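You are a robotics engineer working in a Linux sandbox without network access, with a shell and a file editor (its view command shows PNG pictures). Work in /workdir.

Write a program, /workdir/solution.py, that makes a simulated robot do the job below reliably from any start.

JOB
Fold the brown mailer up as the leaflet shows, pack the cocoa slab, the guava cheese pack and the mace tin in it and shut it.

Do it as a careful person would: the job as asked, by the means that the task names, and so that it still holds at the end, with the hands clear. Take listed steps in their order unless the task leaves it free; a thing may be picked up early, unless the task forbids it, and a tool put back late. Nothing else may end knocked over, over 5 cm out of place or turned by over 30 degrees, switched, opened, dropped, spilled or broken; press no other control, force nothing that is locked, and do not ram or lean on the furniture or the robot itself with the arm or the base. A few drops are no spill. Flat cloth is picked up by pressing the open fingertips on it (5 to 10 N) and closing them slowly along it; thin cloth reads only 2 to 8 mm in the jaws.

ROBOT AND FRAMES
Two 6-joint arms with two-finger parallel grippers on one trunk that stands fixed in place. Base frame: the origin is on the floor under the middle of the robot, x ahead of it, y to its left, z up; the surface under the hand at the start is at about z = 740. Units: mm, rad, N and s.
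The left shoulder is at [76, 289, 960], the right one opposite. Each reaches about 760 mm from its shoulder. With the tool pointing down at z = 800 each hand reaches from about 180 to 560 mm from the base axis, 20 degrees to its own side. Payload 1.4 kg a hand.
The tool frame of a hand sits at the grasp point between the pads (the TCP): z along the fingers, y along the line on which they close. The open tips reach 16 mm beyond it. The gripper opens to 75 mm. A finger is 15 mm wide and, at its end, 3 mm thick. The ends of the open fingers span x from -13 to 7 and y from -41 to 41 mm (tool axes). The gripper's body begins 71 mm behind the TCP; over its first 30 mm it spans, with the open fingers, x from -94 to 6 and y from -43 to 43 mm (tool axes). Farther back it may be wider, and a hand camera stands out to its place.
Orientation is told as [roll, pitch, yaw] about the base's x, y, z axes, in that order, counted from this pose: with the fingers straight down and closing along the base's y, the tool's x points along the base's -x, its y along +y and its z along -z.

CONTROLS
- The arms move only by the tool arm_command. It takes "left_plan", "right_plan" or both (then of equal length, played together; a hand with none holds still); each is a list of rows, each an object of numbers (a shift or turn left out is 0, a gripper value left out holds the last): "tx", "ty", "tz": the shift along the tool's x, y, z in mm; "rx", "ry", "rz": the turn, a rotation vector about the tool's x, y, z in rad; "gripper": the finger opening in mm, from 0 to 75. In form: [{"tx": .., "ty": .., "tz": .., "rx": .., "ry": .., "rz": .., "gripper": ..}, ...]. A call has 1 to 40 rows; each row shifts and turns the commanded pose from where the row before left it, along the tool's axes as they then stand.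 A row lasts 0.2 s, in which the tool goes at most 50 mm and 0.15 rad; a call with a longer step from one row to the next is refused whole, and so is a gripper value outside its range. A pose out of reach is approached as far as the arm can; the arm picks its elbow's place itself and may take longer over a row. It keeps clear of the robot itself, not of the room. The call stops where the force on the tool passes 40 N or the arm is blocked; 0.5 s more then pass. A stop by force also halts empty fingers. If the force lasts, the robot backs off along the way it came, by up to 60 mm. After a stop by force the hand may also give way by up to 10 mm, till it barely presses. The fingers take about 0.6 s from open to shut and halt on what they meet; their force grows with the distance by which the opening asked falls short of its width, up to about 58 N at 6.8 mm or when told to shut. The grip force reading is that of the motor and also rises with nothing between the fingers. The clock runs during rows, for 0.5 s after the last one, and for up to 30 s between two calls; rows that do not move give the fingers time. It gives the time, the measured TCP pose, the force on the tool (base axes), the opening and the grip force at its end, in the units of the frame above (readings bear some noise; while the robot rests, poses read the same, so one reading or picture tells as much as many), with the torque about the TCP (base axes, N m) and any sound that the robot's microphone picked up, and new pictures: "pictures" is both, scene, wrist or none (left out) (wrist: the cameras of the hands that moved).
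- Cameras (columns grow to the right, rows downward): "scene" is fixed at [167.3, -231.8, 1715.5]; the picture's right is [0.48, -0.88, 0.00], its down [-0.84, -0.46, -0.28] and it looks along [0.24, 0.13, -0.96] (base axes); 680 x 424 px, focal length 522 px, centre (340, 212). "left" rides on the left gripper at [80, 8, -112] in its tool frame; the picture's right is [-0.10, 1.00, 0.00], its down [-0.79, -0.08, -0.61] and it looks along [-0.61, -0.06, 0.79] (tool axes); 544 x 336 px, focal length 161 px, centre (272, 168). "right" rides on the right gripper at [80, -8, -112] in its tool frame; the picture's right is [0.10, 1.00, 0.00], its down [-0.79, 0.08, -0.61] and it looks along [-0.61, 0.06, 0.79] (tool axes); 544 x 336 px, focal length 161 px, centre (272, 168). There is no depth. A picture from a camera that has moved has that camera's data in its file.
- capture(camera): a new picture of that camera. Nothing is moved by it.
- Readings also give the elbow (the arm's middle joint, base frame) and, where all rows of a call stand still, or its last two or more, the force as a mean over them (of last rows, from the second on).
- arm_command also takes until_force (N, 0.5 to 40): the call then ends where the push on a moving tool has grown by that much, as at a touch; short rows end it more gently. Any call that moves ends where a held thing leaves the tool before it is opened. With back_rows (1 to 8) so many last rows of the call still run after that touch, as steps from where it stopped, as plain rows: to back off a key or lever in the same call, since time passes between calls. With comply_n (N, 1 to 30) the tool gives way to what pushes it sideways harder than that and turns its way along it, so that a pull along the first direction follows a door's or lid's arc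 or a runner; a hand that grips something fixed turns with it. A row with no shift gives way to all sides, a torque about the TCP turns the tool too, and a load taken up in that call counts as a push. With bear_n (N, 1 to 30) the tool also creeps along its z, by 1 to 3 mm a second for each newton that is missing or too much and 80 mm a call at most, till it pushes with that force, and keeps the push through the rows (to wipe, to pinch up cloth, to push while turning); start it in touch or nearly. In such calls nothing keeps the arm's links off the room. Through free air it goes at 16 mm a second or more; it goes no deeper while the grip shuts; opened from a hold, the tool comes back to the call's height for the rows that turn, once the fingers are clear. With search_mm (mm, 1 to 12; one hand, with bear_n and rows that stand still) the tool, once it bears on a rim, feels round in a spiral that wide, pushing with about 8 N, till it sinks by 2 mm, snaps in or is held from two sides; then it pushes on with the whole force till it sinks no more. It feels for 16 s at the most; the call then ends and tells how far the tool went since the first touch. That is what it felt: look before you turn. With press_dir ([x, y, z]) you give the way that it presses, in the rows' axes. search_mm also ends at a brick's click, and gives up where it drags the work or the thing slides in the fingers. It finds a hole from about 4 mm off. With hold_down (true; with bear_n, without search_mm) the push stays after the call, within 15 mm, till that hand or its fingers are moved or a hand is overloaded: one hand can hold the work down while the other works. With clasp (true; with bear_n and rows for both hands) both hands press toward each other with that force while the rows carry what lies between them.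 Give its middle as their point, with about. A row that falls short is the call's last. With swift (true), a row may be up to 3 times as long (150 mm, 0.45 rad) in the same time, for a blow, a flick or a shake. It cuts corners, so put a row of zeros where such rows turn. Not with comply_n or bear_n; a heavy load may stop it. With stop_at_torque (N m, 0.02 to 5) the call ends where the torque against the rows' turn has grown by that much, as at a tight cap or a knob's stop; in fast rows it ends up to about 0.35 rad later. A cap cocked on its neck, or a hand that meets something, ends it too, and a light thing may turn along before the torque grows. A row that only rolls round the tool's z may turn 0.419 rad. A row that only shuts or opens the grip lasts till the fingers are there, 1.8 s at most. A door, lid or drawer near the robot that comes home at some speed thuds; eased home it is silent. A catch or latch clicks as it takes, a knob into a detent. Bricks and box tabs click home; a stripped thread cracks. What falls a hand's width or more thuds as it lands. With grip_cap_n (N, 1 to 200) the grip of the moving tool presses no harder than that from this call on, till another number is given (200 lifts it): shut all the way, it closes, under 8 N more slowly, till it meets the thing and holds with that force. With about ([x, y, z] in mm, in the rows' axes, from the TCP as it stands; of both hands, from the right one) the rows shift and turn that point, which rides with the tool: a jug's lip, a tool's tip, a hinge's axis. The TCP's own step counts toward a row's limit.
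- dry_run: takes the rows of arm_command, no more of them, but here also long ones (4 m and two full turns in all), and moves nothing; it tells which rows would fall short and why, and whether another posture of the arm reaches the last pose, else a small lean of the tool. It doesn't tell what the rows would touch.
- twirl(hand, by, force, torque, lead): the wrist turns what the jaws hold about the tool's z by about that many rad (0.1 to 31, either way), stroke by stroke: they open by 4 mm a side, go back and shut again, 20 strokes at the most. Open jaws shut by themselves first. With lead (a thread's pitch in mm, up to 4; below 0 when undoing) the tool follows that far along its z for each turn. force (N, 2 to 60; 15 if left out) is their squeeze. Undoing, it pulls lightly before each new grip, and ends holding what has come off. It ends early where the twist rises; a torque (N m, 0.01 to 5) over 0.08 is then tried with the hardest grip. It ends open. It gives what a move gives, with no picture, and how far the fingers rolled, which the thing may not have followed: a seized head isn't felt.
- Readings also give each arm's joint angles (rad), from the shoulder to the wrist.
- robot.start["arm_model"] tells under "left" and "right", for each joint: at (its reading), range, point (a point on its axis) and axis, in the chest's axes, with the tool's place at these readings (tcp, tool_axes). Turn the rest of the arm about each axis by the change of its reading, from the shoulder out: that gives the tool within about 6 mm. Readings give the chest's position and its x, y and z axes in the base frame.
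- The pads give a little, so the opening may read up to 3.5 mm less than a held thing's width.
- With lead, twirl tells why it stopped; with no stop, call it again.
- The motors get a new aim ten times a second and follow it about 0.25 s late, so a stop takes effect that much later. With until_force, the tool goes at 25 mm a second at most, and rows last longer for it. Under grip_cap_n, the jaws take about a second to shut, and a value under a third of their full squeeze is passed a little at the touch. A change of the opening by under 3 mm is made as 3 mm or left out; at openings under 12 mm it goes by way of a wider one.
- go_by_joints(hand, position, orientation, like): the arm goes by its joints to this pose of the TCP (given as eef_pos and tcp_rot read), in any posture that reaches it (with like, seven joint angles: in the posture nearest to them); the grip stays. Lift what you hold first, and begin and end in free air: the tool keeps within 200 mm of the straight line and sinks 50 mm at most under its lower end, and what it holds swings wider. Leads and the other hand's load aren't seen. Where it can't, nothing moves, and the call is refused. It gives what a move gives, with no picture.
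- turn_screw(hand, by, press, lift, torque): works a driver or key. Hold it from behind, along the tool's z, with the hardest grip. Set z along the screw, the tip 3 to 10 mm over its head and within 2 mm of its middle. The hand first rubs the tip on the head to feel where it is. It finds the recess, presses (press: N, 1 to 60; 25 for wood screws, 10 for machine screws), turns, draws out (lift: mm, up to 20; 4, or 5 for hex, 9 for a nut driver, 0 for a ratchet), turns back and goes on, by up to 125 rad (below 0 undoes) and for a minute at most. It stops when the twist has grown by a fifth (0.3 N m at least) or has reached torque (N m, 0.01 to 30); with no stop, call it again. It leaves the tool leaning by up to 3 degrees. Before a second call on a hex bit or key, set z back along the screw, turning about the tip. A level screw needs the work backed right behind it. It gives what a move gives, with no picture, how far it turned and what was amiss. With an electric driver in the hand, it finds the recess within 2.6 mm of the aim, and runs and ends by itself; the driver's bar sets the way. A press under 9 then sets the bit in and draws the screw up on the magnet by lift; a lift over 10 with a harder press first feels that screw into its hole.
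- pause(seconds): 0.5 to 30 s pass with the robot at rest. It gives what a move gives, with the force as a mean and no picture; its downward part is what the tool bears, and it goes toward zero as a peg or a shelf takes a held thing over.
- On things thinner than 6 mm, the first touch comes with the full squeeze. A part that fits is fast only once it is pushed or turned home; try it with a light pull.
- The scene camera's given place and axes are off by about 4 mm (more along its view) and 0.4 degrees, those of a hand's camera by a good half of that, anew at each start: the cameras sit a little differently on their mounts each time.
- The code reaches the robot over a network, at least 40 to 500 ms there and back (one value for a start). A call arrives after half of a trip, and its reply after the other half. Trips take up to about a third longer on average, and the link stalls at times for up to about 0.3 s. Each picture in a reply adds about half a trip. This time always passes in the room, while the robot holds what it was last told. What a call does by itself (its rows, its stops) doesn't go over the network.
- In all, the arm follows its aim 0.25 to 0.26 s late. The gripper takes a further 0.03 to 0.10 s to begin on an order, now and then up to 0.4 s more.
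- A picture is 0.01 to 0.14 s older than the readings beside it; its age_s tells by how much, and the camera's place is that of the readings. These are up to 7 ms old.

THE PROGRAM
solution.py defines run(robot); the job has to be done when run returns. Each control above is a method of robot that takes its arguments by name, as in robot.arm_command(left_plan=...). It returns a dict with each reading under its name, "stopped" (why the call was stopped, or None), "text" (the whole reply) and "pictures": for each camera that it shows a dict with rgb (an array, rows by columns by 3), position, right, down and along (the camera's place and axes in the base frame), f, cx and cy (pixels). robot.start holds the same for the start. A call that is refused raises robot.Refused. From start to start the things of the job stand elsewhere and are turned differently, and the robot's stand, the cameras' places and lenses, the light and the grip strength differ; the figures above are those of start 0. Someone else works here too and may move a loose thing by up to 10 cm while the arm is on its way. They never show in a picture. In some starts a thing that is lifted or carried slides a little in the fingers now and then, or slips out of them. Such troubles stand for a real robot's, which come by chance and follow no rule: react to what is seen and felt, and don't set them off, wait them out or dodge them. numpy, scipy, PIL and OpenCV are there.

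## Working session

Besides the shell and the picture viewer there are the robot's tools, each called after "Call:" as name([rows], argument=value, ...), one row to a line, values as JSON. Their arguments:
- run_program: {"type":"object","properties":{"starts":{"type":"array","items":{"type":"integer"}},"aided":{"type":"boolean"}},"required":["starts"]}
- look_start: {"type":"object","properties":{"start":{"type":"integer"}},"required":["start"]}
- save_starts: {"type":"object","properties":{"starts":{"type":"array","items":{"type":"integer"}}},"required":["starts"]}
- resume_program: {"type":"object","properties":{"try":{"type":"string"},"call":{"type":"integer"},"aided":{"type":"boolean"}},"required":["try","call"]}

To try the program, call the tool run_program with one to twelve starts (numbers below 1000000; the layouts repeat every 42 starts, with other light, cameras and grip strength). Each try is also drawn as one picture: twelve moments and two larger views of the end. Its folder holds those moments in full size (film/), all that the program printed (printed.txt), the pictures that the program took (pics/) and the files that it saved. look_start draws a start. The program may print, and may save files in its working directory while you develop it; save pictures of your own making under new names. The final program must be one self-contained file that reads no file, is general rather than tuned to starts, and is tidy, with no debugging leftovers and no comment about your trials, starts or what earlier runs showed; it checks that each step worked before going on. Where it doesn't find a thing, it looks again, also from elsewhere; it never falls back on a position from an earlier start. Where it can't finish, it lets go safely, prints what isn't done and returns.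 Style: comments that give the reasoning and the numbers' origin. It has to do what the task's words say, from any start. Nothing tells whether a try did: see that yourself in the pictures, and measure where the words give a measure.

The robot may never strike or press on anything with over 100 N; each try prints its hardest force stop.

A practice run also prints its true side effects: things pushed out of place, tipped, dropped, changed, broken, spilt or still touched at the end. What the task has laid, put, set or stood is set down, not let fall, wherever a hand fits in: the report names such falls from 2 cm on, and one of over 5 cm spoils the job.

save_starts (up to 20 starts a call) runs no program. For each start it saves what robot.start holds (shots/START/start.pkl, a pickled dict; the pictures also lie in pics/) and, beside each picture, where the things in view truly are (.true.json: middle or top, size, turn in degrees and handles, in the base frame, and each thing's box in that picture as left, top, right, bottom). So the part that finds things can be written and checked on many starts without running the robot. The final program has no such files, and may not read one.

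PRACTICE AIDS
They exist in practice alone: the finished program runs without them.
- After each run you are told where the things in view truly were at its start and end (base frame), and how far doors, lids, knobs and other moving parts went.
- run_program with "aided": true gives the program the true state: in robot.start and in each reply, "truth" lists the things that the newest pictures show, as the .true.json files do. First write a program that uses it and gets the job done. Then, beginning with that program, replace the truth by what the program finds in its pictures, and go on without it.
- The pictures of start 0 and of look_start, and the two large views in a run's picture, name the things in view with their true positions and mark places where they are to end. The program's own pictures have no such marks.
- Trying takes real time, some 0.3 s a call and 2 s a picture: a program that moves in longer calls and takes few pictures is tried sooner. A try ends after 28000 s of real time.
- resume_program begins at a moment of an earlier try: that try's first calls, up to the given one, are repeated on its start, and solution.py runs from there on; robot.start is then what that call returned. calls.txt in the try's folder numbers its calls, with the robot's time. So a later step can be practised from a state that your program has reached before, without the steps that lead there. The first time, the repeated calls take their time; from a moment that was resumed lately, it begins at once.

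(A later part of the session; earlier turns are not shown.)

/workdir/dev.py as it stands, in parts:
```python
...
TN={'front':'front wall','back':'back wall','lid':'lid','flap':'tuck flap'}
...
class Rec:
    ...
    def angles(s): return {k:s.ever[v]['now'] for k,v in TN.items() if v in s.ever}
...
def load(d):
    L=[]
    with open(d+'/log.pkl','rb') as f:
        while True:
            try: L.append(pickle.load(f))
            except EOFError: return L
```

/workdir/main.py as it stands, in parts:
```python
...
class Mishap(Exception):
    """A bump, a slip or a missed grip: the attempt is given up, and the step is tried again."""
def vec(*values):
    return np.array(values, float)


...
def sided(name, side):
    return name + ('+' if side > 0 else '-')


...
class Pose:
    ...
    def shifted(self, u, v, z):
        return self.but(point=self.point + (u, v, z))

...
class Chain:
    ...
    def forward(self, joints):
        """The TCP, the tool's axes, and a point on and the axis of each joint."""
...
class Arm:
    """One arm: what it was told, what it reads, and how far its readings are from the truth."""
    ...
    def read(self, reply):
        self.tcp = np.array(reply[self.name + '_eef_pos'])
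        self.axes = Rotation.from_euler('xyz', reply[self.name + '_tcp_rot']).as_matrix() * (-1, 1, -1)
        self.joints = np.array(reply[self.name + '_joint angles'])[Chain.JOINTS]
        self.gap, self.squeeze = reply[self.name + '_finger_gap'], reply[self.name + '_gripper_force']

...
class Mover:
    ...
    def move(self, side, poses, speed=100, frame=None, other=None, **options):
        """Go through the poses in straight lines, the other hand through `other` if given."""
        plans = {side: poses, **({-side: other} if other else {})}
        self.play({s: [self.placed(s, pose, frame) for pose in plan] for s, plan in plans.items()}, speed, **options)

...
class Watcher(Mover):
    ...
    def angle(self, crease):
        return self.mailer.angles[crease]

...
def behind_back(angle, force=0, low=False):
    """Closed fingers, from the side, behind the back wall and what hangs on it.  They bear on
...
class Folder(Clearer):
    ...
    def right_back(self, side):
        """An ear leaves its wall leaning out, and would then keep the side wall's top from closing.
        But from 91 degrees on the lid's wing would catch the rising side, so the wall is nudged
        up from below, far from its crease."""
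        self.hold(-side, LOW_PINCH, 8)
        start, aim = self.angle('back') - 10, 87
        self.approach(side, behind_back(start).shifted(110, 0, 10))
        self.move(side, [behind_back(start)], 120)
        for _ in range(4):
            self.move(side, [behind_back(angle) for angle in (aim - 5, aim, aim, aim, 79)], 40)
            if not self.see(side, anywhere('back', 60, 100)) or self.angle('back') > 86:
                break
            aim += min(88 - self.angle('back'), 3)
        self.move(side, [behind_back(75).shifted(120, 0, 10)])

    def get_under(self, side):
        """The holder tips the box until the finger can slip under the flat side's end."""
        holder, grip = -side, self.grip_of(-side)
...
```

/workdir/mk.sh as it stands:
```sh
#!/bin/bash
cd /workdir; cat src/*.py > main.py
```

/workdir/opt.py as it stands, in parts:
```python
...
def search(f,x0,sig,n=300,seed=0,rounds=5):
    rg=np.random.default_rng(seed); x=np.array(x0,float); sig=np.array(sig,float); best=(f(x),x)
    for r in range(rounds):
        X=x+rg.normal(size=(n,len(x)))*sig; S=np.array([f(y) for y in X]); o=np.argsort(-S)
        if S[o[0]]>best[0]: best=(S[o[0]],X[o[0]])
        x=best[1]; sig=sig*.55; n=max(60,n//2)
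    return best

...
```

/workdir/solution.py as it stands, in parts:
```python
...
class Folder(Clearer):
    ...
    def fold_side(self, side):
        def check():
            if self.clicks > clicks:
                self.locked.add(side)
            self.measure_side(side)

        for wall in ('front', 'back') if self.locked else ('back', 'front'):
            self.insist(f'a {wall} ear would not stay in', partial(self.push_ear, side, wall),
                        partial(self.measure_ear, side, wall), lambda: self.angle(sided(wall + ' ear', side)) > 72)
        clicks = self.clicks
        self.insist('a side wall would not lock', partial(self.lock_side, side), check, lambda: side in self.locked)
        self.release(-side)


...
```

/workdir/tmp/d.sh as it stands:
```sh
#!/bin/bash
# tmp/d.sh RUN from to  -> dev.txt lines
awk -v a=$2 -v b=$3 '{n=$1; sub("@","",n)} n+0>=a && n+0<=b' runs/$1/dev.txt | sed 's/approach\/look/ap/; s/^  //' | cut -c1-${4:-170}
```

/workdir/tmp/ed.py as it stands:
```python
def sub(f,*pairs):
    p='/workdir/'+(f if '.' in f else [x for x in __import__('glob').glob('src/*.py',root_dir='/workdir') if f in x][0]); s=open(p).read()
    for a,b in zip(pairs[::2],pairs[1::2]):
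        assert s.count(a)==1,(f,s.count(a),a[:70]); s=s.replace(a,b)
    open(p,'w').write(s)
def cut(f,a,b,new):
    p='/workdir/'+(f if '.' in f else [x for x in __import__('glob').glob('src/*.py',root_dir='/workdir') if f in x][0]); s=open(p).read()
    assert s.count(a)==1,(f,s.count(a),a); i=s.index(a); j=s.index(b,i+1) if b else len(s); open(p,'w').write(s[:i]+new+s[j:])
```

```bash
cd /workdir && cat src/50_motion.py; tmp/d.sh 090_start203 240 248;  tmp/d.sh 090_start208 291 346 190
```

```text
# ---------------------------------------------------------------- moving

class Mover:
    """Plays poses on the robot.  Poses are given for the right hand in a frame, by default
    the mailer's as that hand last saw it, and are mirrored for the left."""
    ROW = .2  # s

    def __init__(self, robot):
        self.robot = robot
        self.arms = {side: Arm(side, robot.start) for side in HAND}
        self.mailer = None
        self.board = np.full(MAP_POINTS.shape[:2], 999, 'f4')  # distance from the leaflet
        self.clicks = 0

    def take(self, reply):
        for arm in self.arms.values():
            arm.read(reply)
        self.clicks += 'click' in str(reply.get('heard', ''))
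        return reply

    def wait(self, seconds):
        self.take(self.robot.pause(seconds=seconds))

    def placed(self, side, pose, frame=None):
        return pose.mirrored(side).out_of(frame or self.arms[side].frame)

    def where(self, side, tool=TIP, frame=None):
        """The pose that the hand has reached."""
        arm = self.arms[side]
        return arm.actual(tool * (1, side, 1)).into(frame or arm.frame).mirrored(side)

    def between(self, arm, start, seed, end, count):
        """Poses and joints along a straight line of the tool point.  Large turns follow the
        joints, so that the wrist never takes the short way into its stop."""
        origin, spin = start.tcp + start.axes @ end.tool, log_rot(start.axes.T @ end.axes)
        by_joints = (seed, arm.solve(end)[0]) if np.linalg.norm(spin) > 1 else None
        for part in np.arange(1, count + 1) / count:
            axes = start.axes @ rot(spin * part)
            if by_joints and part < 1:
                axes = arm.chain.forward(by_joints[0] + (by_joints[1] - by_joints[0]) * part)[1]
            pose = end.but(point=origin + (end.point - origin) * part, axes=axes,
                           force=start.force + (end.force - start.force) * part)
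            seed = arm.solve(pose, seed)[0]
            yield pose, seed

    def rows_to(self, ends, speed):
        """Rows that take the arms, in step, to these poses ({arm: pose in the base frame})."""
        count = max(max(np.linalg.norm(end.point - arm.goal.tcp - arm.goal.axes @ end.tool) / (speed * self.ROW),
                        np.linalg.norm(log_rot(arm.goal.axes.T @ end.axes)) / .12,
                        np.linalg.norm(end.force - arm.goal.force) / 3, 1) for arm, end in ends.items())
        paths = [list(self.between(arm, arm.goal, arm.seed, end, int(np.ceil(count)))) for arm, end in ends.items()]
        for step in zip(*paths):
            commands = [arm.command_for(*part) for arm, part in zip(ends, step)]
            spins = [log_rot(arm.command[1].T @ axes) for arm, (_, axes) in zip(ends, commands)]
            shifts = [tcp - arm.command[0] for arm, (tcp, _) in zip(ends, commands)]
            pieces = int(max(np.linalg.norm(shifts, axis=1).max() / 49, np.linalg.norm(spins, axis=1).max() / .148)) + 1
            for piece in range(pieces):
                rows = {}
                for arm, (pose, _), shift, spin in zip(ends, step, shifts, spins):
                    axes = arm.command[1] @ rot(spin * piece / pieces)
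                    row = dict(zip(('tx', 'ty', 'tz', 'rx', 'ry', 'rz'), (np.r_[shift @ axes, spin] / pieces).tolist()))
                    rows[arm.side] = row if pose.gap is None else {**row, 'gripper': float(pose.gap)}
                yield rows
            for arm, (pose, joints), command in zip(ends, step, commands):
                arm.command, arm.goal, arm.seed = command, pose, joints

    def play(self, plans, speed, resumes=3, **options):
        """plans: {side: poses in the base frame}; the hands go through theirs in step."""
        def from_pose(k):
            return {side: poses[k:] or poses[-1:] for side, poses in plans.items()}

        rows = [(k, row) for k in range(max(map(len, plans.values())))
                for row in self.rows_to({self.arms[side]: poses[0] for side, poses in from_pose(k).items()}, speed)]
        for first in range(0, len(rows), 40):
            batch = rows[first:first + 40]
            why = self.take(self.robot.arm_command(
                **{HAND[side] + '_plan': [row[side] for _, row in batch] for side in plans}, **options))['stopped']
            if why:
                for arm in self.arms.values():
                    arm.adopt_reading()
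                # Card that gives between working jaws is taken for a lost load: no reason to give up.
                lost = any(arm.holding and arm.name + ' hand' in why for arm in self.arms.values())
                row = re.search(r'row (\d+)', why)
                if lost or 'left the tool' not in why or not resumes:
                    raise Mishap(why)
                return self.play(from_pose(batch[:int(row[1]) if row else 40][-1][0]), speed, resumes - 1, **options)

    def move(self, side, poses, speed=100, frame=None, other=None, **options):
        """Go through the poses in straight lines, the other hand through `other` if given."""
        plans = {side: poses, **({-side: other} if other else {})}
        self.play({s: [self.placed(s, pose, frame) for pose in plan] for s, plan in plans.items()}, speed, **options)

    def sweep(self, side, path, *stages):
        """Follow path(angle, force) through these (angle, force) stages, 10 degrees at a time."""
        steps = [np.linspace(a, b, int(abs(b[0] - a[0]) / 10) + 2)[1:] for a, b in zip(stages, stages[1:])]
        self.move(side, [path(*step) for step in np.concatenate([stages[:1]] + steps)], 60)

    def follow(self, side, poses, lead=np.zeros(3)):
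        """Go through the poses one by one, aiming beyond each by as much as the soft arm has
        lagged so far.  Returns that lead."""
        for pose in poses:
            self.move(side, [pose.shifted(*lead)], 60)
            lead = lead + .8 * (pose.point - self.where(side, pose.tool).point)
            lead = lead * min(1, 35 / np.linalg.norm(lead))
        return lead

    def settle(self, side):
        """In free air the arm rests close to its command.  If not, the robot has cut a move
        short, and the reading is the better guess of what it now commands."""
        arm = self.arms[side]
        if np.linalg.norm(arm.tcp - arm.command[0]) > 6 or np.linalg.norm(log_rot(arm.axes.T @ arm.command[1])) > .04:
            goal = arm.goal
            arm.adopt_reading()
            self.play({side: [goal]}, 100)

    def room(self, arm, route, gap):
        """The least clearance along a route from the mailer, the table and the other arm."""
        other = self.arms[-arm.side]
        theirs, their_radii = other.spheres(other.seed, other.gap)
        frames = self.mailer.frames() if self.mailer else None
        start, seed, found = arm.goal, arm.seed, []
        for end in route:
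            count = np.linalg.norm(end.tcp - start.tcp) / 16 + np.linalg.norm(log_rot(start.axes.T @ end.axes)) / .13
            for pose, seed in self.between(arm, start, seed, end, int(count) + 1):
                centres, radii = arm.spheres(seed, gap)
                apart = np.linalg.norm(centres[::3, None] - theirs[::3], axis=2) - radii[::3, None] - their_radii[::3]
                found.append(min((centres[:, 2] - radii).min() - TABLE - 12, apart.min() - 50,
                                 (on_map(self.board, centres) - radii).min(),
                                 (card_distance(frames, centres) - radii).min() if frames else 99,
                                 25 - np.linalg.norm(arm.chain.forward(seed)[0] + arm.errors[6:9] - pose.tcp)))
            start = end
        return np.array(found)

    def route(self, side, target):
        """The first of some ways, from direct to high and wide, that keeps clear of everything."""
        arm = self.arms[side]
        frame = self.mailer or BENCH
        ends = [arm.goal.but(gap=target.gap, force=np.zeros(3)), target]
        ends = [pose.into(frame).mirrored(side) for pose in ends]
        gap = max(arm.gap, target.gap or 0)
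        best = -np.inf, None
        for wide, high, first in [(0, 0, 0)] + [(u, z, f) for u, z in ((0, 110), (200, 0), (0, 170), (230, 130), (270, 200), (0, 320))
                                                for f in ((0, 1, 2) if u and z else (0,))]:
            def via(pose, u, z):
                return pose.but(point=vec(max(pose.point[0], u) if u else pose.point[0], pose.point[1], max(pose.point[2], z)))
            way = [via(ends[0], wide * (first == 1), high * (first == 2)), via(ends[0], wide, high), via(ends[1], wide, high),
                   via(ends[1], wide * (first == 1), high * (first == 2)), ends[1]]
            way = [self.placed(side, pose, frame) for before, pose in zip(ends[:1] + way, way)
                   if pose is ends[1] or np.linalg.norm(pose.point - before.point) > 1 or pose.axes is not before.axes]
            room = self.room(arm, way, gap)
            # The ends are given, so less room is asked close to them.
            steps = np.arange(len(room))
            wanted = np.minimum(12, np.minimum(room[0] + 2 * steps, room[-1] + 2 * steps[::-1]))
            if (room - wanted).min() > best[0]:
                best = (room - wanted).min(), way
            if best[0] > -1:
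                break
        return best[1]

    def travel(self, side, pose, frame=None, speed=220):
        """Go through free air to a pose."""
        # A cap on the grip also slows empty jaws, so it is lifted whenever they are empty.
        options = {} if self.arms[side].holding else {'grip_cap_n': 200}
        self.play({side: self.route(side, self.placed(side, pose, frame))}, speed, **options)
        self.settle(side)

    def reaches(self, side, pose, frame=None):
        """Whether the hand can take this pose, clear of trunk, leaflet, its own shoulder and the mailer."""
        arm = self.arms[side]
        joints, miss = arm.solve(self.placed(side, pose, frame))
        centres, radii = arm.spheres(joints, pose.gap or 0)
        tcp, axes = arm.chain.forward(joints - arm.joint_errors(joints, arm.errors))[:2]
        return (miss + np.linalg.norm(off_trunk(tcp, axes)[0] - tcp) < 1 and (on_map(self.board, centres) - radii).min() > 12
                and apart(tcp + axes @ (95, 0, -112), arm.chain.points[0]) > 88
                and (card_distance(self.mailer.frames(), centres) - radii).min() > -3)


240 518s insist/push_ear/sweep fe-=139 l[ 51 -24  15]g0.0
242 537s insist/push_ear/sweep fe-=83 l[ 97 -16  14]g0.0
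245 see l insist/measure_ear/look ok 1 0.93/115 [-3  7  1] B:67/67 fe-:81/83
@245 540s try 1: a side wall would not lock
248 see l right_back/ap ok 1 0.75/64 [9 5 0] 
291 see r insist/measure_ear/look ok 1 0.88/109 [-2  4  1] B:89/89 fe+:80/70 be+:101/100
@291 755s try 1: a side wall would not lock
294 see r get_under/ap ok 1 0.86/115 [-4  0  0] fe+:79/70
295 762s lock_side/roll_side/get_under at=(387,0,750,-92,6) l[90  3 30]g9.0
296 764s lock_side/roll_side/get_under o+=3 t+=2 r[182   4   2]g0.0
297 766s lock_side/roll_side/get_under o+=10 t+=6 i+=5 at=(388,0,742,-91,0) l[87  0 28]g9.0
298 769s roll_side/raise_side/sweep F=86 o+=23 t+=29 i+=13 r[160   7  70]g11.7
299 see r lock_side/roll_side/raise_side ok 1 0.70/87 [-2  4 -1] fe+:78/70 o+:25/23 t+:7/29 i+:8/13 t-:86/93
300 773s roll_side/raise_side/sweep fe+=74 o+=19 t+=103 i+=9 r[77  3 99]g44.7
301 776s insist/lock_side/roll_side fe+=92 o+=15 t+=130 r[59  0 79]g44.7
302 779s lock_side/roll_side/release F=89 fe+=85 o+=9 at=(389,5,741,-92,0) l[174   3 100]g40.0
303 782s insist/lock_side/roll_side o+=7 t+=128 i+=7 at=(387,13,741,-93,0) r[95 -4 45]g44.7
304 784s insist/lock_side/roll_side fe+=99 o+=0 t+=158 i+=9 r[90  1 15]g44.7
305 788s insist/lock_side/squeeze_side fe+=94 be+=94 i+=7 at=(392,7,741,-90,0) r[77 11 23]g2.4
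306 791s insist/lock_side fe+=85 be+=96 i+=1 at=(391,-6,741,-90,0) r[90  4 96]g69.7
308 see r lock_side/measure_side/look ok 1 0.94/128 [ 2  3 -1] B:89/89 o+:9/-0 t+:58/157 i+:35/1
310 see r check/measure_side/look ok 1 0.97/131 [ 1  3 -1] B:89/89 o+:8/-0 t+:59/157 i+:35/1
@310 795s try 2: a side wall would not lock
312 see l hold/ap ok 1 0.91/100 [0 2 0] o+:7/-0 t+:59/157 i+:36/1
316 813s ap/travel o+=7 t+=92 r[187   5  23]g44.7
317 see r roll_side/ap ok 1 0.65/80 [0 3 0] t+:58/92 i+:34/1
318 818s lock_side/roll_side/sweep fe+=140 be+=134 o+=31 t+=120 i+=4 at=(392,0,744,-89,2) r[125  11  34]g45.1
319 820s insist/lock_side/roll_side fe+=94 be+=105 o+=71 t+=88 i+=20 at=(394,4,741,-89,0) r[93  6 67]g44.2
320 822s insist/lock_side/roll_side be+=100 t+=97 i+=7 at=(400,7,742,-87,0) r[61 48 64]g44.4
321 826s insist/lock_side/squeeze_side t+=95 i+=10 r[58 49 64]g0.0
322 829s insist/lock_side fe+=85 o+=26 i+=7 at=(395,2,742,-89,0) r[88  3 97]g70.2
325 see r lock_side/measure_side/look ok 1 0.91/111 [1 3 0] B:88/89 o+:27/26 t+:51/95 i+:52/7
327 see r check/measure_side/look ok 1 0.94/117 [1 3 0] B:88/89 o+:26/26 t+:51/95 i+:53/7
@327 836s try 3: a side wall would not lock
329 see l hold/ap ok 1 0.88/98 [-2  2  0] t+:50/95 i+:52/7
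333 850s ap/travel t+=92 r[187   3  28]g44.7
334 see r roll_side/ap ok 1 0.90/113 [ 2  4 -1] t+:51/92 i+:52/7
335 855s lock_side/roll_side/sweep fe+=89 o+=84 t+=94 r[89  2 51]g44.7
336 857s insist/lock_side/roll_side be+=115 o+=90 t+=84 i+=29 r[85  1 53]g45.1
337 860s insist/lock_side/roll_side B=91 be+=95 t+=99 i+=46 r[85  5 17]g44.7
338 863s insist/lock_side/squeeze_side be+=90 t+=72 i+=101 r[81  5 16]g15.2
339 864s insist/lock_side/squeeze_side t+=86 i+=93 HEARD click r[86  3 15]g20.2
340 867s insist/lock_side/squeeze_side t+=88 r[86  2 14]g8.8
341 870s insist/lock_side i+=91 r[86  1 96]g25.7
343 see r lock_side/ap ok 1 0.92/86 [-1  4  0] 
344 881s insist/lock_side t+=94 i+=85 r[ 75 -11  65]g0.0
@346 887s STEP packing the cocoa slab
@346 887s try 1: the cocoa slab could not be packed
```

```bash
cd /workdir && cat tmp/replay.py; python3 - <<'E'
import sys; sys.path.insert(0,'/workdir')
from dev import load
for run,a,b in ('090_start202',232,239),('090_start203',246,258):
    L=load('runs/'+run)
    if a==232: print([j['range'] for j in L[0]['arm_model']['left']['joints']] if 'joints' in L[0]['arm_model']['left'] else L[0]['arm_model']['left'].keys())
    for e in L:
        if a<=e['n']<=b and e['call']=='arm_command': print(e['n'],e['time_s'],e['left_eef_pos'],e['left_joint angles'],e['left_force'],(e.get('stopped') or '')[:60])
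E
sed -n 60,234p src/40_arm.py
```

```text
# replay a logged run offline from a checkpoint: tmp/replay.py RUN ck upto  -> prints rows
import sys,pickle; sys.path.insert(0,'/workdir')
import numpy as np, dev, main as M
run,ck,upto=sys.argv[1],int(sys.argv[2]),int(sys.argv[3]); show=int(sys.argv[4])
L={r['n']:r for r in dev.load(run)}
c=pickle.load(open(f'{run}/ck{ck}.pkl','rb'))
class R:
    n=ck; Refused=RuntimeError; start=pickle.load(open('/workdir/shots/34/start.pkl','rb'))
    def __getattr__(s,name):
        def f(**kw):
            s.n+=1
            if s.n>upto: raise SystemExit
            if s.n>=show:
                print(s.n,name,{k:v for k,v in kw.items() if 'plan' not in k})
                for k in kw:
                    if 'plan' in k:
                        for r in kw[k]: print('   ',k[0],np.array(list(r.values())).round(2).tolist())
                        a=p.arms[1 if k[0]=='r' else -1]; print('  cmd',a.command[0],'read',L[s.n][a.name+'_eef_pos'], 'seed',a.seed.round(2).tolist())
            assert L[s.n]['call']==name,(s.n,name,L[s.n]['call'])
            return L[s.n]
        return f
p=M.Packer(R()); p.__dict__.update(c['d'])
p.steps()[p.step][1]()
dict_keys(['at', 'range', 'point', 'axis', 'slides', 'tcp', 'tool_axes'])
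232 498.3 [561.1, 172.1, 910.7] [-0.063, 1.377, 0.0, 0.335, 1.382, 0.302, 0.005] [0.0, 1.1, -0.6] 
233 499.1 [557.1, 171.4, 901.6] [-0.061, 1.407, 0.0, 0.314, 1.415, 0.304, -0.005] [-3.3, 0.0, 1.0] 
235 500.9 [560.8, 63.2, 889.5] [0.143, 1.503, 0.0, 0.19, 1.136, 0.325, 0.389] [-1.5, -1.5, -3.2] 
236 505.4 [562.6, 62.5, 891.2] [0.143, 1.588, 0.0, 0.005, 1.187, 0.326, 0.403] [-3.6, -1.4, 0.0] stopped in row 17 (left hand): the arm was blocked; the comm
237 507.8 [562.6, 62.5, 891.4] [0.143, 1.588, 0.0, 0.005, 1.187, 0.326, 0.403] [-3.5, -0.6, -1.0] 
238 510.0 [563.9, 118.9, 931.7] [0.04, 1.37, 0.0, 0.276, 1.279, 0.314, 0.227] [-2.4, 0.7, 2.3] 
239 512.5 [310.2, 108.1, 950.1] [0.463, -0.244, 0.0, 2.29, 0.459, 1.353, 0.597] [1.6, -0.2, -0.1] 
246 541.8 [336.7, 160.9, 888.4] [0.096, 0.159, 0.0, 2.197, 0.513, 0.885, 0.202] [-0.4, 0.0, 0.5] 
247 543.9 [551.4, 159.0, 900.9] [-0.037, 1.396, 0.0, 0.346, 1.414, 0.29, -0.031] [-3.2, -0.2, 1.0] 
249 545.8 [561.0, 48.2, 887.8] [0.169, 1.503, 0.0, 0.206, 1.058, 0.311, 0.41] [-1.3, 0.0, 0.0] 
250 550.1 [554.1, 49.9, 905.7] [0.169, 1.56, 0.0, 0.007, 1.215, 0.316, 0.365] [-3.0, -1.4, -0.6] 
252 552.7 [548.3, 142.7, 915.9] [-0.007, 1.539, 0.0, 0.009, 1.56, 0.269, 0.03] [-3.4, -2.2, 0.2] 
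253 554.2 [548.4, 142.7, 915.9] [-0.007, 1.539, 0.0, 0.009, 1.56, 0.269, 0.03] [-2.3, -2.2, -0.4] 
254 555.3 [548.4, 142.7, 915.9] [-0.007, 1.539, 0.0, 0.009, 1.56, 0.269, 0.03] [-3.0, -2.0, -1.5] 
255 557.7 [535.0, 231.8, 766.9] [-0.143, 1.747, 0.0, 0.009, 1.555, 0.571, -0.182] [-3.6, -0.7, 0.3] stopped in row 6 (left hand): the arm was blocked; the comma
256 560.6 [535.0, 231.8, 766.7] [-0.143, 1.747, 0.0, 0.009, 1.555, 0.571, -0.182] [-3.5, -1.4, -0.4] 
257 562.9 [535.7, 282.1, 821.7] [-0.243, 1.443, 0.0, 0.4, 1.499, 0.588, -0.269] [-4.0, -1.6, 0.7] 
258 565.4 [285.2, 104.5, 946.2] [0.506, -0.309, 0.0, 2.351, 0.468, 1.339, 0.588] [1.1, -0.9, 0.3] 
                        force=self.force @ frame.axes)


# A frame laid out like that of a mailer square to the robot, for moves about the table.
BENCH = Mailer(vec(0, 0, TABLE), turn(UP, -90))


class Chain:
    """Kinematics of one arm, from the model that the robot supplies."""
    JOINTS = [0, 1, 3, 4, 5, 6]  # the model's third joint is a dummy

    def __init__(self, model, chest):
        self.home, self.limits, self.points, self.axes = (
            np.array(model[key])[self.JOINTS] for key in ('at', 'range', 'point', 'axis'))
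        self.limits = self.limits + np.c_[[.02, .02, .2, .02, .02, .02], [-.02] * 6]  # the elbow stays bent
        self.points = self.points + chest
        self.axes = self.axes / np.linalg.norm(self.axes, axis=1)[:, None]
        self.skews = np.array([skew(a) for a in self.axes])
        self.tcp = np.array(model['tcp']) + chest
        self.tool = nearest_rotation(np.array(model['tool_axes']).T)

    def forward(self, joints):
        """The TCP, the tool's axes, and a point on and the axis of each joint."""
        change = (joints - self.home)[:, None, None]
        spins = np.eye(3) + np.sin(change) * self.skews + (1 - np.cos(change)) * self.skews @ self.skews
        total, shift, points, axes = np.eye(3), np.zeros(3), [], []
        for spin, point, axis in zip(spins, self.points, self.axes):
            points.append(total @ point + shift)
            axes.append(total @ axis)
            total = total @ spin
            shift = points[-1] - total @ point
        return total @ self.tcp + shift, total @ self.tool, np.array(points), np.array(axes)

    def jacobian(self, joints, tool):
        tcp, tool_axes, points, axes = self.forward(joints)
        return np.cross(axes, tcp + tool_axes @ tool - points).T

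    def inverse(self, pose, joints, offset):
        """The nearest joints that give a pose, within limits shifted by offset, and by how many
        mm they miss it.  Where a joint is at its stop, the attitude gives way and not the point."""
        low, high = self.limits.T + offset
        for _ in range(50):
            tcp, turned, points, axes = self.forward(joints)
            place = tcp + turned @ pose.tool
            shift, spin = pose.point - place, log_rot(pose.axes @ turned.T)
            miss = np.linalg.norm(np.r_[shift, 200 * spin])
            slopes = np.vstack([np.cross(axes, place - points).T, 40 * axes.T])
            pull = slopes.T @ np.r_[shift, 40 * spin]
            free = np.ones(6, bool)
            for _ in range(2):
                step = np.linalg.solve((slopes * free).T @ (slopes * free) + 20 * np.eye(6), pull * free)
                free &= np.where(step > 0, joints < high, joints > low)
            if abs(step).max() < 1e-4:
                break
            joints = np.clip(joints + step * min(1, .4 / abs(step).max()), low, high)
        return joints, miss


def hand_spheres(gap, side):
    """Spheres (x, y, z, radius) in tool axes that cover fingers, body, wrist and camera."""
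    spheres = []
    for up in 2, 10, 20, 32, 44, 56, 68:
        heel, half = np.interp(up, [0, 15, 35, 50, 63], [-6, -22, -42, -60, -95]), np.interp(up, [0, 35, 70], [1.5, 4, 11])
        spheres += [(x, k * (gap / 2 + half), 16 - up, half) for k in (-1, 1)
                    for x in np.linspace(heel + half, 6 - half, int((6 - heel) / 16) + 2)]
    spheres += [(x, y, z, 14) for x in (-80, -56, -32, -8) for y in (-29, 0, 29) for z in (-70, -88)]
    spheres += [(-44, 0, z, 33) for z in range(-200, -100, 25)]
    spheres += [(x, 8 * side, -118, 8 if x < 70 else 16) for x in range(0, 90, 14)]
    return np.array(spheres)


def off_trunk(tcp, axes):
    """The pose leant about the fingertips until the robot accepts it: its trunk bars x < 177 below z = 865."""
    tip = tcp + axes @ TIP
    body = [(x, y, z) for x in (-94, -44, 6) for y in (-43, 43) for z in (-101, -71)]
    for corner in body + [(97, -15, -112), (97, 15, -112)]:
        lever = axes @ (corner - TIP)
        x, _, z = tip + lever
        if (short := np.interp(z, [875, 900], [181, 100]) - x) > 0 and z < 900:
            across = np.cross(lever, EX)
            axes = rot(across * min(short, 40) / (across @ across)) @ axes
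    return tip - axes @ TIP, axes


class Arm:
    """One arm: what it was told, what it reads, and how far its readings are from the truth."""
    # Spread of its errors: 6 joint zeros (rad), shoulder place (mm), camera place (mm) and
    # turn (rad) on the hand, and the sag of two wrist joints (rad per N m).
    SPREAD = vec(.02, .015, .02, .05, .04, .04, 12, 5, 5, 2, 2, 2.5, .005, .005, .005, .003, .003)
    STIFFNESS = vec(80, 80, 80, 12, 12, 12) * 1000  # N mm/rad, from pushes against the table
    GIVE = .55   # mm/N that the fingers bend sideways without the motors knowing
    LONGER = 3   # mm by which the tips touch the table sooner than they look to

    def __init__(self, side, start):
        self.side, self.name = side, HAND[side]
        self.chain = Chain(start['arm_model'][self.name], np.array(start['chest position']))
        self.errors = np.zeros(len(self.SPREAD))
        self.read(start)
        picture = start['pictures'][self.name]
        self.mount_axes = self.axes.T @ self.picture_axes(picture)
        self.mount_told = (picture['position'] - self.tcp) @ self.axes
        self.frame = BENCH     # where this hand believes the mailer to be
        self.holding = None    # the pose with which it holds something
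        self.adopt_reading()

    def read(self, reply):
        self.tcp = np.array(reply[self.name + '_eef_pos'])
        self.axes = Rotation.from_euler('xyz', reply[self.name + '_tcp_rot']).as_matrix() * (-1, 1, -1)
        self.joints = np.array(reply[self.name + '_joint angles'])[Chain.JOINTS]
        self.gap, self.squeeze = reply[self.name + '_finger_gap'], reply[self.name + '_gripper_force']

    def adopt_reading(self):
        """Take the pose that is read as the one commanded, as the robot does after a stop."""
        self.command, self.seed = (self.tcp, self.axes), self.joints
        self.goal = self.actual(TIP)

    def joint_errors(self, joints, errors):
        tcp, tool_axes, points, axes = self.chain.forward(joints)
        levers = (tcp + tool_axes @ vec(-44, 0, -110) - points[3:5]) / 1000  # to the hand's 10 N of weight
        sag = (.007 + errors[15:17]) * (axes[3:5] * np.cross(levers, -10 * UP)).sum(1)
        return errors[:6] + np.r_[0, 0, 0, sag, 0]

    def corrected(self, tcp, axes, joints, errors):
        read = self.chain.forward(joints)
        true = self.chain.forward(joints + self.joint_errors(joints, errors))
        spin = true[1] @ read[1].T
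        return true[0] + spin @ (tcp - read[0]) + errors[6:9], spin @ axes

    def actual(self, tool):
        """Where that point of the tool is, by the corrected readings."""
        tcp, axes = self.corrected(self.tcp, self.axes, self.joints, self.errors)
        return Pose(tcp + axes @ tool - UP * self.LONGER, axes, None, tool)

    @staticmethod
    def picture_axes(picture):
        return nearest_rotation(np.array([picture['right'], picture['down'], picture['along']]).T)

    def camera(self, picture, errors, on_hand=False):
        """The true camera of a picture, in the base frame or in the tool's."""
        tcp, axes = np.zeros(3), np.eye(3)
        if not on_hand:
            axes = self.picture_axes(picture) @ self.mount_axes.T
            tcp, axes = self.corrected(picture['position'] - axes @ self.mount_told, axes, picture['joints'], errors)
        return Camera(tcp + axes @ (vec(80, -8 * self.side, -112) + errors[9:12]),
                      axes @ self.mount_axes @ rot(errors[12:15]),
                      picture['f'], vec(picture['cx'], picture['cy']) - .5)

    def offset(self, pose, joints):
        """True joints less the commanded ones: soft joints push by being aimed beyond."""
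        return (self.joint_errors(joints, self.errors)
                - pose.force @ self.chain.jacobian(joints, pose.tool) / self.STIFFNESS)

    def solve(self, pose, seed=None):
        """True joints that put the tool at a pose, and by how many mm they miss it."""
        axis = pose.axes[:, 2]
        point = pose.point + self.GIVE * (pose.force - axis * (pose.force @ axis)) + UP * self.LONGER - self.errors[6:9]
        if seed is None:
            reach = point - self.chain.points[0]
            seed = vec(self.side * np.arctan2(reach[1], reach[0]), .4, 1.5, 1, 1.57, 0)
        return self.chain.inverse(pose.but(point=point), seed, self.offset(pose, seed))

    def command_for(self, pose, joints):
        return off_trunk(*self.chain.forward(joints - self.offset(pose, joints))[:2])

    def spheres(self, joints, gap):
        """Centres and radii of spheres over the hand and the forearm."""
        tcp, axes, points, _ = self.chain.forward(joints)
        hand = HAND_SPHERES[self.side][int(round(gap / 5))]
        centres = np.r_[tcp + hand[:, :3] @ axes.T, np.linspace(points[2], points[3], 7), points[4:5]]
        return centres + self.errors[6:9] - UP * self.LONGER, np.r_[hand[:, 3], [38] * 8]


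HAND_SPHERES = {side: [hand_spheres(gap, -side) for gap in range(0, 80, 5)] for side in HAND}
```

```bash
cd /workdir && cat > tmp/el.py <<'E'
import sys,glob,pickle; sys.path.insert(0,'/workdir')
from dev import load
import numpy as np, main as M
st=pickle.load(open('shots/34/start.pkl','rb')); a=M.Arm(-1,st); print(st['arm_model']['left']['range'])
for e in 0,.1,.2,.3,.4,.5:
    p=a.chain.forward(M.vec(0,1.5,e,1,.3,0))[2]; print(e,np.linalg.norm(p[3]-p[1]).round(1),end='; ')
print()
for d in sorted(glob.glob('runs/090*')+glob.glob('runs/085*')+glob.glob('runs/083*')):
    L=load(d); marks=[(int(l.split()[0][1:]),l.split(None,2)[2].strip()[7:26]) for l in open(d+'/dev.txt') if l[0]=='@' and 'try' in l]
    o={}
    for e in L:
        if e['call']!='arm_command': continue
        for h in 'left','right':
            j=e[h+'_joint angles'][3]
            if j<.4:
                k=([m for n,m in marks if n<e['n']] or ['find'])[-1]; o[k]=min(o.get(k,(9,)),(j,e['n']))
    print(d[5:],o)
E
python3 tmp/el.py
```

```text
[[-2.58309, 3.01942], [-1.53589, 2.05949], [0.0, 0.0], [0.03491, 3.05433], [-1.53589, 1.53589], [0.03491, 3.10669], [-2.05949, 2.05949]]
0 512.6; 0.1 515.1; 0.2 516.2; 0.3 516.1; 0.4 514.7; 0.5 512.0; 
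083_start15 {}
083_start2 {}
083_start23 {}
083_start30 {'a side wall would n': (0.319, 277)}
083_start33 {}
083_start37 {}
083_start45 {}
083_start48 {}
083_start50 {}
083_start64 {}
083_start70 {'a side wall would n': (0.319, 261)}
083_start78 {}
085_start131 {}
085_start143 {}
085_start18 {'a side wall would n': (0.323, 214)}
085_start19 {}
085_start20 {'a side wall would n': (0.367, 264)}
085_start21 {}
085_start24 {'the blank could not': (0.293, 84)}
085_start25 {}
085_start26 {}
085_start27 {'a side wall would n': (0.374, 258)}
085_start31 {}
085_start32 {}
090_start172 {'a side wall would n': (0.332, 251)}
090_start173 {}
090_start176 {}
090_start185 {}
090_start190 {}
090_start192 {'a side wall would n': (0.377, 266)}
090_start202 {'a side wall would n': (0.005, 236)}
090_start203 {'a side wall would n': (0.007, 250)}
090_start204 {}
090_start206 {}
090_start208 {}
090_start209 {'a side wall would n': (0.391, 234)}
```

```bash
cd /workdir && cat > tmp/e1.py <<'E'
from ed import *
sub('40',"""        self.limits = self.limits + np.c_[[.02, .02, .2, .02, .02, .02], [-.02] * 6]  # the elbow stays bent
""","""        # The arm is straight at an elbow angle of 0.24 rad, and sticks there; 0.45 costs 3 mm of reach.
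        self.limits = self.limits + np.c_[[.02, .02, .42, .02, .02, .02], [-.02] * 6]
""")
sub('80',"""        self.move(side, [behind_back(75).shifted(120, 0, 10)])
""","""        self.move(side, [behind_back(75).shifted(120, 0, 10)])
        if self.angle('back') < 83:
            raise Mishap('the back wall still leans')
""")
E
(cd tmp; python3 e1.py); ./mk.sh; tmp/d.sh 090_start208 267 291; cat > tmp/ears.py <<'E'
import sys,glob,pickle,re; sys.path.insert(0,'/workdir')
import dev, main as M
for d in sorted(glob.glob('runs/08[1235]*')+glob.glob('runs/09*')):
    o=[]
    txt=open(d+'/dev.txt').read()
    for n in re.findall(r'@(\d+) \d+s try 1: a side wall',txt):
        c=pickle.load(open(f'{d}/ck{n}.pkl','rb')); T={k:c['ever'][v]['now'] for k,v in dev.TN.items() if v in c['ever']}; m=c['d']['mailer']; L=c['d']['locked']
        s=-list(L)[0] if L else max((1,-1),key=lambda s:T[M.sided('front ear',s)])
        f,b=M.sided('front ear',s),M.sided('back ear',s)
        h=re.search(r'raise_side ok.*',txt[txt.index(f'@{n} '):]); h=' '.join(re.findall(r' [oti]\%s:(\S+)'%f[-1],h[0])) if h else ''
        o.append(f"fe {T[f]:.0f}/{m.angles[f]:.0f} be {T[b]:.0f}/{m.angles[b]:.0f} [{h}]")
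    print(d[5:].replace('start',''),*o,sep=' | ')
E
python3 tmp/ears.py
```

```text
@267 668s STEP the second side
@267 668s try 1: a front ear would not stay in
269 see l hold/ap ok 1 0.77/128 [0 5 0] i-:94/87
271 681s push_ear/hold/shut_on at=(391,-5,742,-91,0) l[83  4 30]g9.0
274 see r push_ear/ap ok 1 0.88/128 [-1  2  0] 
276 697s insist/push_ear/sweep fe+=142 at=(388,-4,741,-93,0) r[ 49 -32  10]g0.0
278 716s insist/push_ear/sweep fe+=85 r[ 99 -20  10]g0.0
281 see r insist/measure_ear/look ok 1 0.86/110 [-1  2  0] B:89/89 fe+:83/85
@281 720s try 1: a back ear would not stay in
284 see r push_ear/ap ok 1 0.80/106 [0 4 0] 
286 733s insist/push_ear/sweep fe+=97 be+=167 r[49 37 22]g0.0
288 751s insist/push_ear/sweep fe+=70 be+=100 r[100  16   8]g0.0
291 see r insist/measure_ear/look ok 1 0.88/109 [-2  4  1] B:89/89 fe+:80/70 be+:101/100
@291 755s try 1: a side wall would not lock
081_0 | fe 83/79 be 96/93 [] | fe 74/78 be 97/95 []
081_1 | fe 83/80 be 93/91 [] | fe 71/78 be 100/90 []
081_12 | fe 83/80 be 94/91 [] | fe 86/84 be 97/95 []
081_29
081_3 | fe 84/80 be 94/91 [] | fe 69/82 be 100/81 []
081_39 | fe 83/80 be 93/92 [] | fe 74/76 be 103/103 []
081_6 | fe 82/79 be 100/97 []
081_8 | fe 82/79 be 96/93 [] | fe 85/83 be 96/95 []
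082_1 | fe 83/80 be 92/89 [] | fe 73/78 be 101/86 []
082_28 | fe 83/80 be 95/93 [] | fe 73/75 be 102/91 []
082_29 | fe 82/79 be 96/93 [] | fe 84/82 be 98/90 []
082_3
082_36 | fe 83/80 be 98/95 []
082_39 | fe 83/79 be 93/90 [] | fe 74/76 be 100/84 []
082_6 | fe 82/79 be 96/92 []
082_8 | fe 83/80 be 97/95 [] | fe 86/84 be 96/94 []
083_15 | fe 83/82 be 95/94 [40/42 9/8 9/7] | fe 73/76 be 103/104 [38/40 9/8 9/7]
083_2 | fe 83/81 be 95/94 [35/36 7/10 13/9] | fe 84/81 be 98/96 [37/38 9/8 11/7]
083_23 | fe 83/81 be 96/96 [38/40 8/8 11/7] | fe 73/78 be 101/102 [37/38 9/9 9/7]
083_30 | fe 83/80 be 97/96 [38/38 7/8 10/7] | fe 73/75 be 101/85 [39/41 8/8 9/7]
083_33 | fe 82/80 be 94/92 [38/39 8/9 11/8] | fe 78/78 be 99/88 [38/42 10/7 10/6]
083_37
083_45 | fe 84/80 be 96/94 [39/40 8/8 9/6] | fe 72/78 be 99/89 [38/40 7/8 9/7]
083_48 | fe 84/83 be 94/93 [37/40 8/8 9/7] | fe 69/77 be 101/91 [32/32 8/20 11/10]
083_50 | fe 83/81 be 96/93 [37/39 10/9 10/8] | fe 72/76 be 102/80 [36/39 9/10 12/8]
083_64 | fe 83/81 be 94/93 [40/42 8/8 9/7] | fe 73/76 be 102/89 [40/41 10/8 11/6]
083_70 | fe 84/83 be 94/93 [38/39 7/8 10/7] | fe 72/81 be 101/91 [37/39 10/9 10/7]
083_78 | fe 82/80 be 95/94 [37/38 8/9 10/8] | fe 73/77 be 100/91 [39/40 7/9 10/8]
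085_131 | fe 83/81 be 93/92 [41/41 8/8 8/7] | fe 75/77 be 101/91 [39/41 8/8 10/7]
085_143
085_18 | fe 84/82 be 90/88 [39/41 10/8 9/7] | fe 73/76 be 102/101 [38/40 9/8 9/7]
085_19 | fe 83/83 be 95/94 [37/40 10/9 11/8] | fe 85/83 be 94/93 [40/42 9/8 9/7]
085_20 | fe 83/80 be 95/93 [36/38 8/9 11/8] | fe 71/74 be 100/84 [39/42 8/8 9/6]
085_21 | fe 83/81 be 98/97 [38/41 8/8 10/7] | fe 74/77 be 103/105 [39/41 9/8 9/7]
085_24
085_25 | fe 83/80 be 96/96 [38/40 8/8 10/7] | fe 85/84 be 96/94 [36/39 9/8 12/6]
085_26 | fe 84/81 be 94/93 [38/42 8/8 9/7] | fe 72/77 be 102/89 [38/40 8/8 9/6]
085_27 | fe 84/81 be 91/89 [38/39 8/9 10/8] | fe 71/79 be 97/95 [36/37 8/11 12/8]
085_31 | fe 83/79 be 95/93 [39/42 8/8 9/7] | fe 72/77 be 99/90 [37/40 9/11 12/8]
085_32 | fe 83/79 be 97/95 [39/41 9/8 10/8] | fe 77/77 be 101/91 [38/40 8/8 10/7]
090_172 | fe 83/81 be 93/91 [38/41 12/8 11/7] | fe 75/76 be 102/102 [38/41 9/8 9/7]
090_173 | fe 83/82 be 93/91 [39/41 7/8 10/7] | fe 75/77 be 102/86 [39/41 7/7 9/6]
090_176 | fe 82/80 be 98/97 [39/41 9/8 10/7] | fe 72/76 be 97/84 [39/41 8/9 10/8]
090_185 | fe 83/80 be 96/94 [41/42 7/8 9/7] | fe 71/79 be 99/91 [37/40 8/9 10/6]
090_190 | fe 83/81 be 93/91 [40/41 7/9 10/8] | fe 72/79 be 99/90 [36/38 8/10 12/8]
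090_192 | fe 83/81 be 95/94 [38/39 8/9 11/8] | fe 73/78 be 99/89 [38/40 9/9 9/7]
090_202 | fe 83/82 be 93/93 [40/42 7/8 9/6] | fe 85/82 be 97/96 [37/38 7/9 11/8]
090_203 | fe 83/81 be 93/91 [37/40 8/8 11/7] | fe 72/76 be 100/91 [39/40 11/10 11/7]
090_204
090_206 | fe 83/82 be 93/92 [39/40 9/8 9/7] | fe 72/79 be 99/88 [37/38 8/9 11/7]
090_208 | fe 83/80 be 96/96 [39/42 9/8 11/7] | fe 70/80 be 100/101 [25/23 7/29 8/13]
090_209 | fe 83/81 be 94/91 [38/39 6/8 11/7] | fe 75/75 be 103/84 [35/41 11/9 11/8]
```

```bash
cd /workdir && cat > tmp/e1.py <<'E'
from ed import *
sub('80',"""        for wall in ('front', 'back') if self.locked else ('back', 'front'):
""","""        for wall in 'back', 'front':  # the other way round, the finger would flick the front ear out
""")
E
(cd tmp; python3 e1.py); ./mk.sh; cat tmp/devsol.py; grep -H "STEP the second side" runs/090_start{208,202,185}/dev.txt; sed 's/drive(robot[^)]*)/drive(robot,stop=8)/' tmp/devsol.py > solution.py; cat solution.py; python3 tmp/dry.py 34 2>&1 | tail -20
```

```text
import sys; sys.path.insert(0,'/workdir')
from dev import *
def run(robot): drive(robot)
runs/090_start208/dev.txt:@267 668s STEP the second side
runs/090_start202/dev.txt:@278 585s STEP the second side
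runs/090_start185/dev.txt:@304 679s STEP the second side
import sys; sys.path.insert(0,'/workdir')
from dev import *
def run(robot): drive(robot,stop=8)
clearing the table 0.0
laying the blank out 20.0
    ['calibrate', 'lay_out'] 1 miss,trunk [0. 2.] at [113. -92. 103.] lim [] []
    ['calibrate', 'lay_out'] -1 miss,trunk [0. 2.] at [-135.   -2.  103.] lim [] []
the front wall 72.0
the back wall 109.0
setting the box square 167.20000000000002
the first side 177.20000000000002
the second side 267.40000000000003
packing the cocoa slab 348.8
packing the guava cheese pack 371.0
packing the mace tin 388.40000000000003
the right wing 409.20000000000005
the left wing 433.0
shutting the lid 455.40000000000003
```

Call:
resume_program(try="090_start208", call=267, aided=true)

```text
start 208: the program ran to its end; ended at 831 s after 61 calls; force stops 0; side effects: none; picture: runs/092_start208/film.png
truly, at the start (base frame, mm): brown mailer middle [386.0, -57.0, 741.0], turned -61.0 degrees; cocoa slab middle [393.0, 323.0, 748.0], turned -151.0 degrees; brown mailer inside top [389.0, -55.0, 743.0], turned -61.0 degrees; guava cheese pack middle [305.0, 199.0, 748.0], turned 107.0 degrees; mace tin middle [365.0, -352.0, 748.0], turned 178.0 degrees; brown mailer front wall middle [312.0, -98.0, 741.0], turned to 0.0 degrees (shut 90.0, open 0.0); brown mailer right front ear middle [363.0, -187.0, 741.0], turned to -0.0 degrees (shut 90.0, open 0.0); brown mailer left inner wall middle [295.0, 106.0, 741.0], turned to -0.0 degrees (shut 90.0, open 0.0); brown mailer left wall top middle [312.0, 75.0, 741.0], turned to -0.0 degrees (shut 90.0, open 0.0); brown mailer left outer wall middle [329.0, 44.0, 741.0], turned to -0.0 degrees (shut 90.0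, open 0.0); brown mailer right outer wall middle [442.0, -159.0, 741.0], turned to -0.0 degrees (shut 90.0, open 0.0); brown mailer left back ear middle [408.0, 72.0, 741.0], turned to 0.0 degrees (shut 90.0, open 0.0); brown mailer left front ear middle [264.0, -8.0, 741.0], turned to -0.0 degrees (shut 90.0, open 0.0); brown mailer right wall top middle [459.0, -190.0, 741.0], turned to -0.0 degrees (shut 90.0, open 0.0); brown mailer right inner wall middle [476.0, -221.0, 741.0], turned to -0.0 degrees (shut 90.0, open 0.0); brown mailer left lid wing middle [484.0, 107.0, 741.0], turned to 0.0 degrees (shut 90.0, open 0.0)
truly, at the end (base frame, mm): brown mailer middle [392.0, 2.0, 741.0], turned -90.0 degrees; cocoa slab middle [364.0, 353.0, 748.0], turned -169.0 degrees; brown mailer inside top [396.0, 2.0, 743.0], turned -90.0 degrees; guava cheese pack middle [466.0, 390.0, 748.0], turned -167.0 degrees; mace tin middle [365.0, -352.0, 748.0], turned 178.0 degrees; brown mailer right wall top middle [391.0, -78.0, 807.0], turned to 90.1 degrees (shut 90.0, open 0.0); brown mailer right lid wing middle [444.0, -94.0, 856.0], turned to 0.1 degrees (shut 90.0, open 0.0); brown mailer right inner wall middle [391.0, -74.0, 775.0], turned to 89.2 degrees (shut 90.0, open 0.0); brown mailer left lid wing middle [445.0, 98.0, 856.0], turned to 0.0 degrees (shut 90.0, open 0.0); brown mailer right outer wall middle [391.0, -82.0, 774.0], turned to 89.6 degrees (shut 90.0, open 0.0); brown mailer left wall top middle [392.0, 82.0, 806.0], turned to 91.2 degrees (shut 90.0, open 0.0); brown mailer lid middle [444.0, 2.0, 856.0], turned to -0.0 degrees (shut 90.0, open 0.0); brown mailer left outer wall middle [392.0, 86.0, 774.0], turned to 89.6 degrees (shut 90.0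, open 0.0); brown mailer left inner wall middle [392.0, 78.0, 775.0], turned to 88.1 degrees (shut 90.0, open 0.0); brown mailer front wall middle [340.0, 2.0, 774.0], turned to 89.7 degrees (shut 90.0, open 0.0); brown mailer left back ear middle [421.0, 82.0, 773.0], turned to 89.4 degrees (shut 90.0, open 0.0)
truly, parts that move: brown mailer front wall turns from 90 (shut) to 0 (open) degrees: 0 at the start, 0 to 156 on the way, 89.7 at the end; brown mailer right front ear turns from 90 (shut) to 0 (open) degrees: -0 at the start, -61.8 to 142.8 on the way, 89.4 at the end; brown mailer left inner wall turns from 90 (shut) to 0 (open) degrees: -0 at the start, -0 to 111.8 on the way, 88.1 at the end; brown mailer left wall top turns from 90 (shut) to 0 (open) degrees: -0 at the start, -0 to 98.8 on the way, 91.2 at the end; brown mailer left outer wall turns from 90 (shut) to 0 (open) degrees: -0 at the start, -0 to 90.4 on the way, 89.6 at the end; brown mailer right outer wall turns from 90 (shut) to 0 (open) degrees: -0 at the start, -0 to 90.4 on the way, 89.6 at the end; brown mailer left back ear turns from 90 (shut) to 0 (open) degrees: 0 at the start, -44.3 to 161.1 on the way, 89.4 at the end; brown mailer left front ear turns from 90 (shut) to 0 (open) degrees: -0 at the start, -61.8 to 138.7 on the way, 89.4 at the end
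   315 lock_side/squeeze_side/stroke_side STOP row 4 (right hand): the held thing left the tool; the commanded pose is
7@267[1,1,1] n=328 829s real 268s
```

```bash
cd /workdir && tmp/d.sh 092_start208 267 330 150
```

```text
267 668s  F=90 B=89 fe+=-33 be+=-23 i+=2 fe-=89 be-=89 o-=90 t-=92 i-=87 at=(391,-4,741,-90,0) cocoa=(364,353,748,-169,0) guava=(466,390,748,-167,0) m
@267 668s STEP the second side
@267 668s try 1: a back ear would not stay in
269 see l hold/ap ok 1 0.74/115 [0 4 0] i-:94/87
271 681s push_ear/hold/shut_on at=(390,-6,742,-91,0) l[84  4 30]g9.0
275 see r push_ear/ap ok 1 0.79/105 [-1  6  1] 
277 697s insist/push_ear/sweep be+=172 r[43 38 29]g0.0
279 716s insist/push_ear/sweep be+=103 r[95 18 14]g0.0
283 see r insist/measure_ear/look ok 1 0.89/113 [-1  3  0] B:89/89 be+:102/103 t-:86/92
@283 720s try 1: a front ear would not stay in
286 see r push_ear/ap ok 1 0.83/112 [-3  4  0] t-:86/92
288 734s insist/push_ear/sweep fe+=143 at=(387,-4,741,-93,0) r[ 50 -32  10]g0.0
290 753s insist/push_ear/sweep fe+=85 r[ 98 -20  11]g0.0
293 see r insist/measure_ear/look ok 1 0.90/107 [-1  3  1] B:89/89 fe+:83/85 t-:86/93
@293 757s try 1: a side wall would not lock
296 see r get_under/ap ok 1 0.86/114 [-3  1  0] t-:86/93
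297 764s lock_side/roll_side/get_under at=(388,-2,750,-92,6) l[90  4 30]g9.0
298 766s lock_side/roll_side/get_under o+=2 t+=2 r[184   4   0]g0.0
299 768s lock_side/roll_side/get_under o+=9 t+=5 i+=5 at=(388,0,742,-91,0) l[87  0 29]g9.0
300 771s roll_side/raise_side/sweep o+=37 t+=8 i+=7 r[156   6  72]g11.9
301 see r lock_side/roll_side/raise_side ok 1 0.79/106 [-2  4  0] o+:35/37 t+:10/8 i+:12/7 t-:86/92
302 775s roll_side/raise_side/sweep fe+=90 o+=90 r[78  1 99]g44.7
303 778s insist/lock_side/roll_side t+=52 i+=13 r[54  0 83]g44.9
305 784s insist/lock_side/roll_side t+=97 at=(388,12,741,-91,0) r[78  4 53]g44.9
306 786s insist/lock_side/roll_side be+=95 t+=99 i+=47 r[77  5 17]g44.9
307 789s insist/lock_side/squeeze_side be+=90 t+=71 i+=109 at=(386,7,742,-91,0) r[82  5 17]g8.6
308 791s lock_side/squeeze_side/stroke_side t+=69 at=(385,2,741,-91,0) r[86  1 23]g13.6
311 797s lock_side/squeeze_side/stroke_side i+=111 at=(385,0,742,-90,0) r[88  1 23]g8.8
312 798s lock_side/squeeze_side/stroke_side t+=71 i+=104 r[87  2 23]g13.9
313 800s lock_side/squeeze_side/stroke_side t+=73 i+=107 r[87  2 23]g8.8
314 802s lock_side/squeeze_side/stroke_side t+=75 i+=105 r[89  0 21]g13.9
315 804s lock_side/squeeze_side/stroke_side  STOP row 4 (right hand): the held thing left the tool; the commanded pose is r[88  2 23]g8.6
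317 807s lock_side/squeeze_side/stroke_side i+=103 at=(387,2,741,-90,0) r[87  2 25]g13.4
318 809s lock_side/squeeze_side/stroke_side t+=77 r[86  2 25]g9.5
319 811s lock_side/squeeze_side/stroke_side t+=81 i+=99 at=(383,-1,741,-91,0) HEARD click r[88 -9 13]g9.5
320 813s lock_side/squeeze_side/stroke_side at=(392,1,746,-91,2) r[86  2 19]g9.5
321 816s insist/lock_side at=(392,2,741,-90,0) r[86  3 97]g26.4
323 see r lock_side/ap ok 1 0.93/94 [-2  4  0] 
324 826s insist/lock_side t+=90 i+=89 r[ 77 -11  66]g0.0
@325 829s END
```

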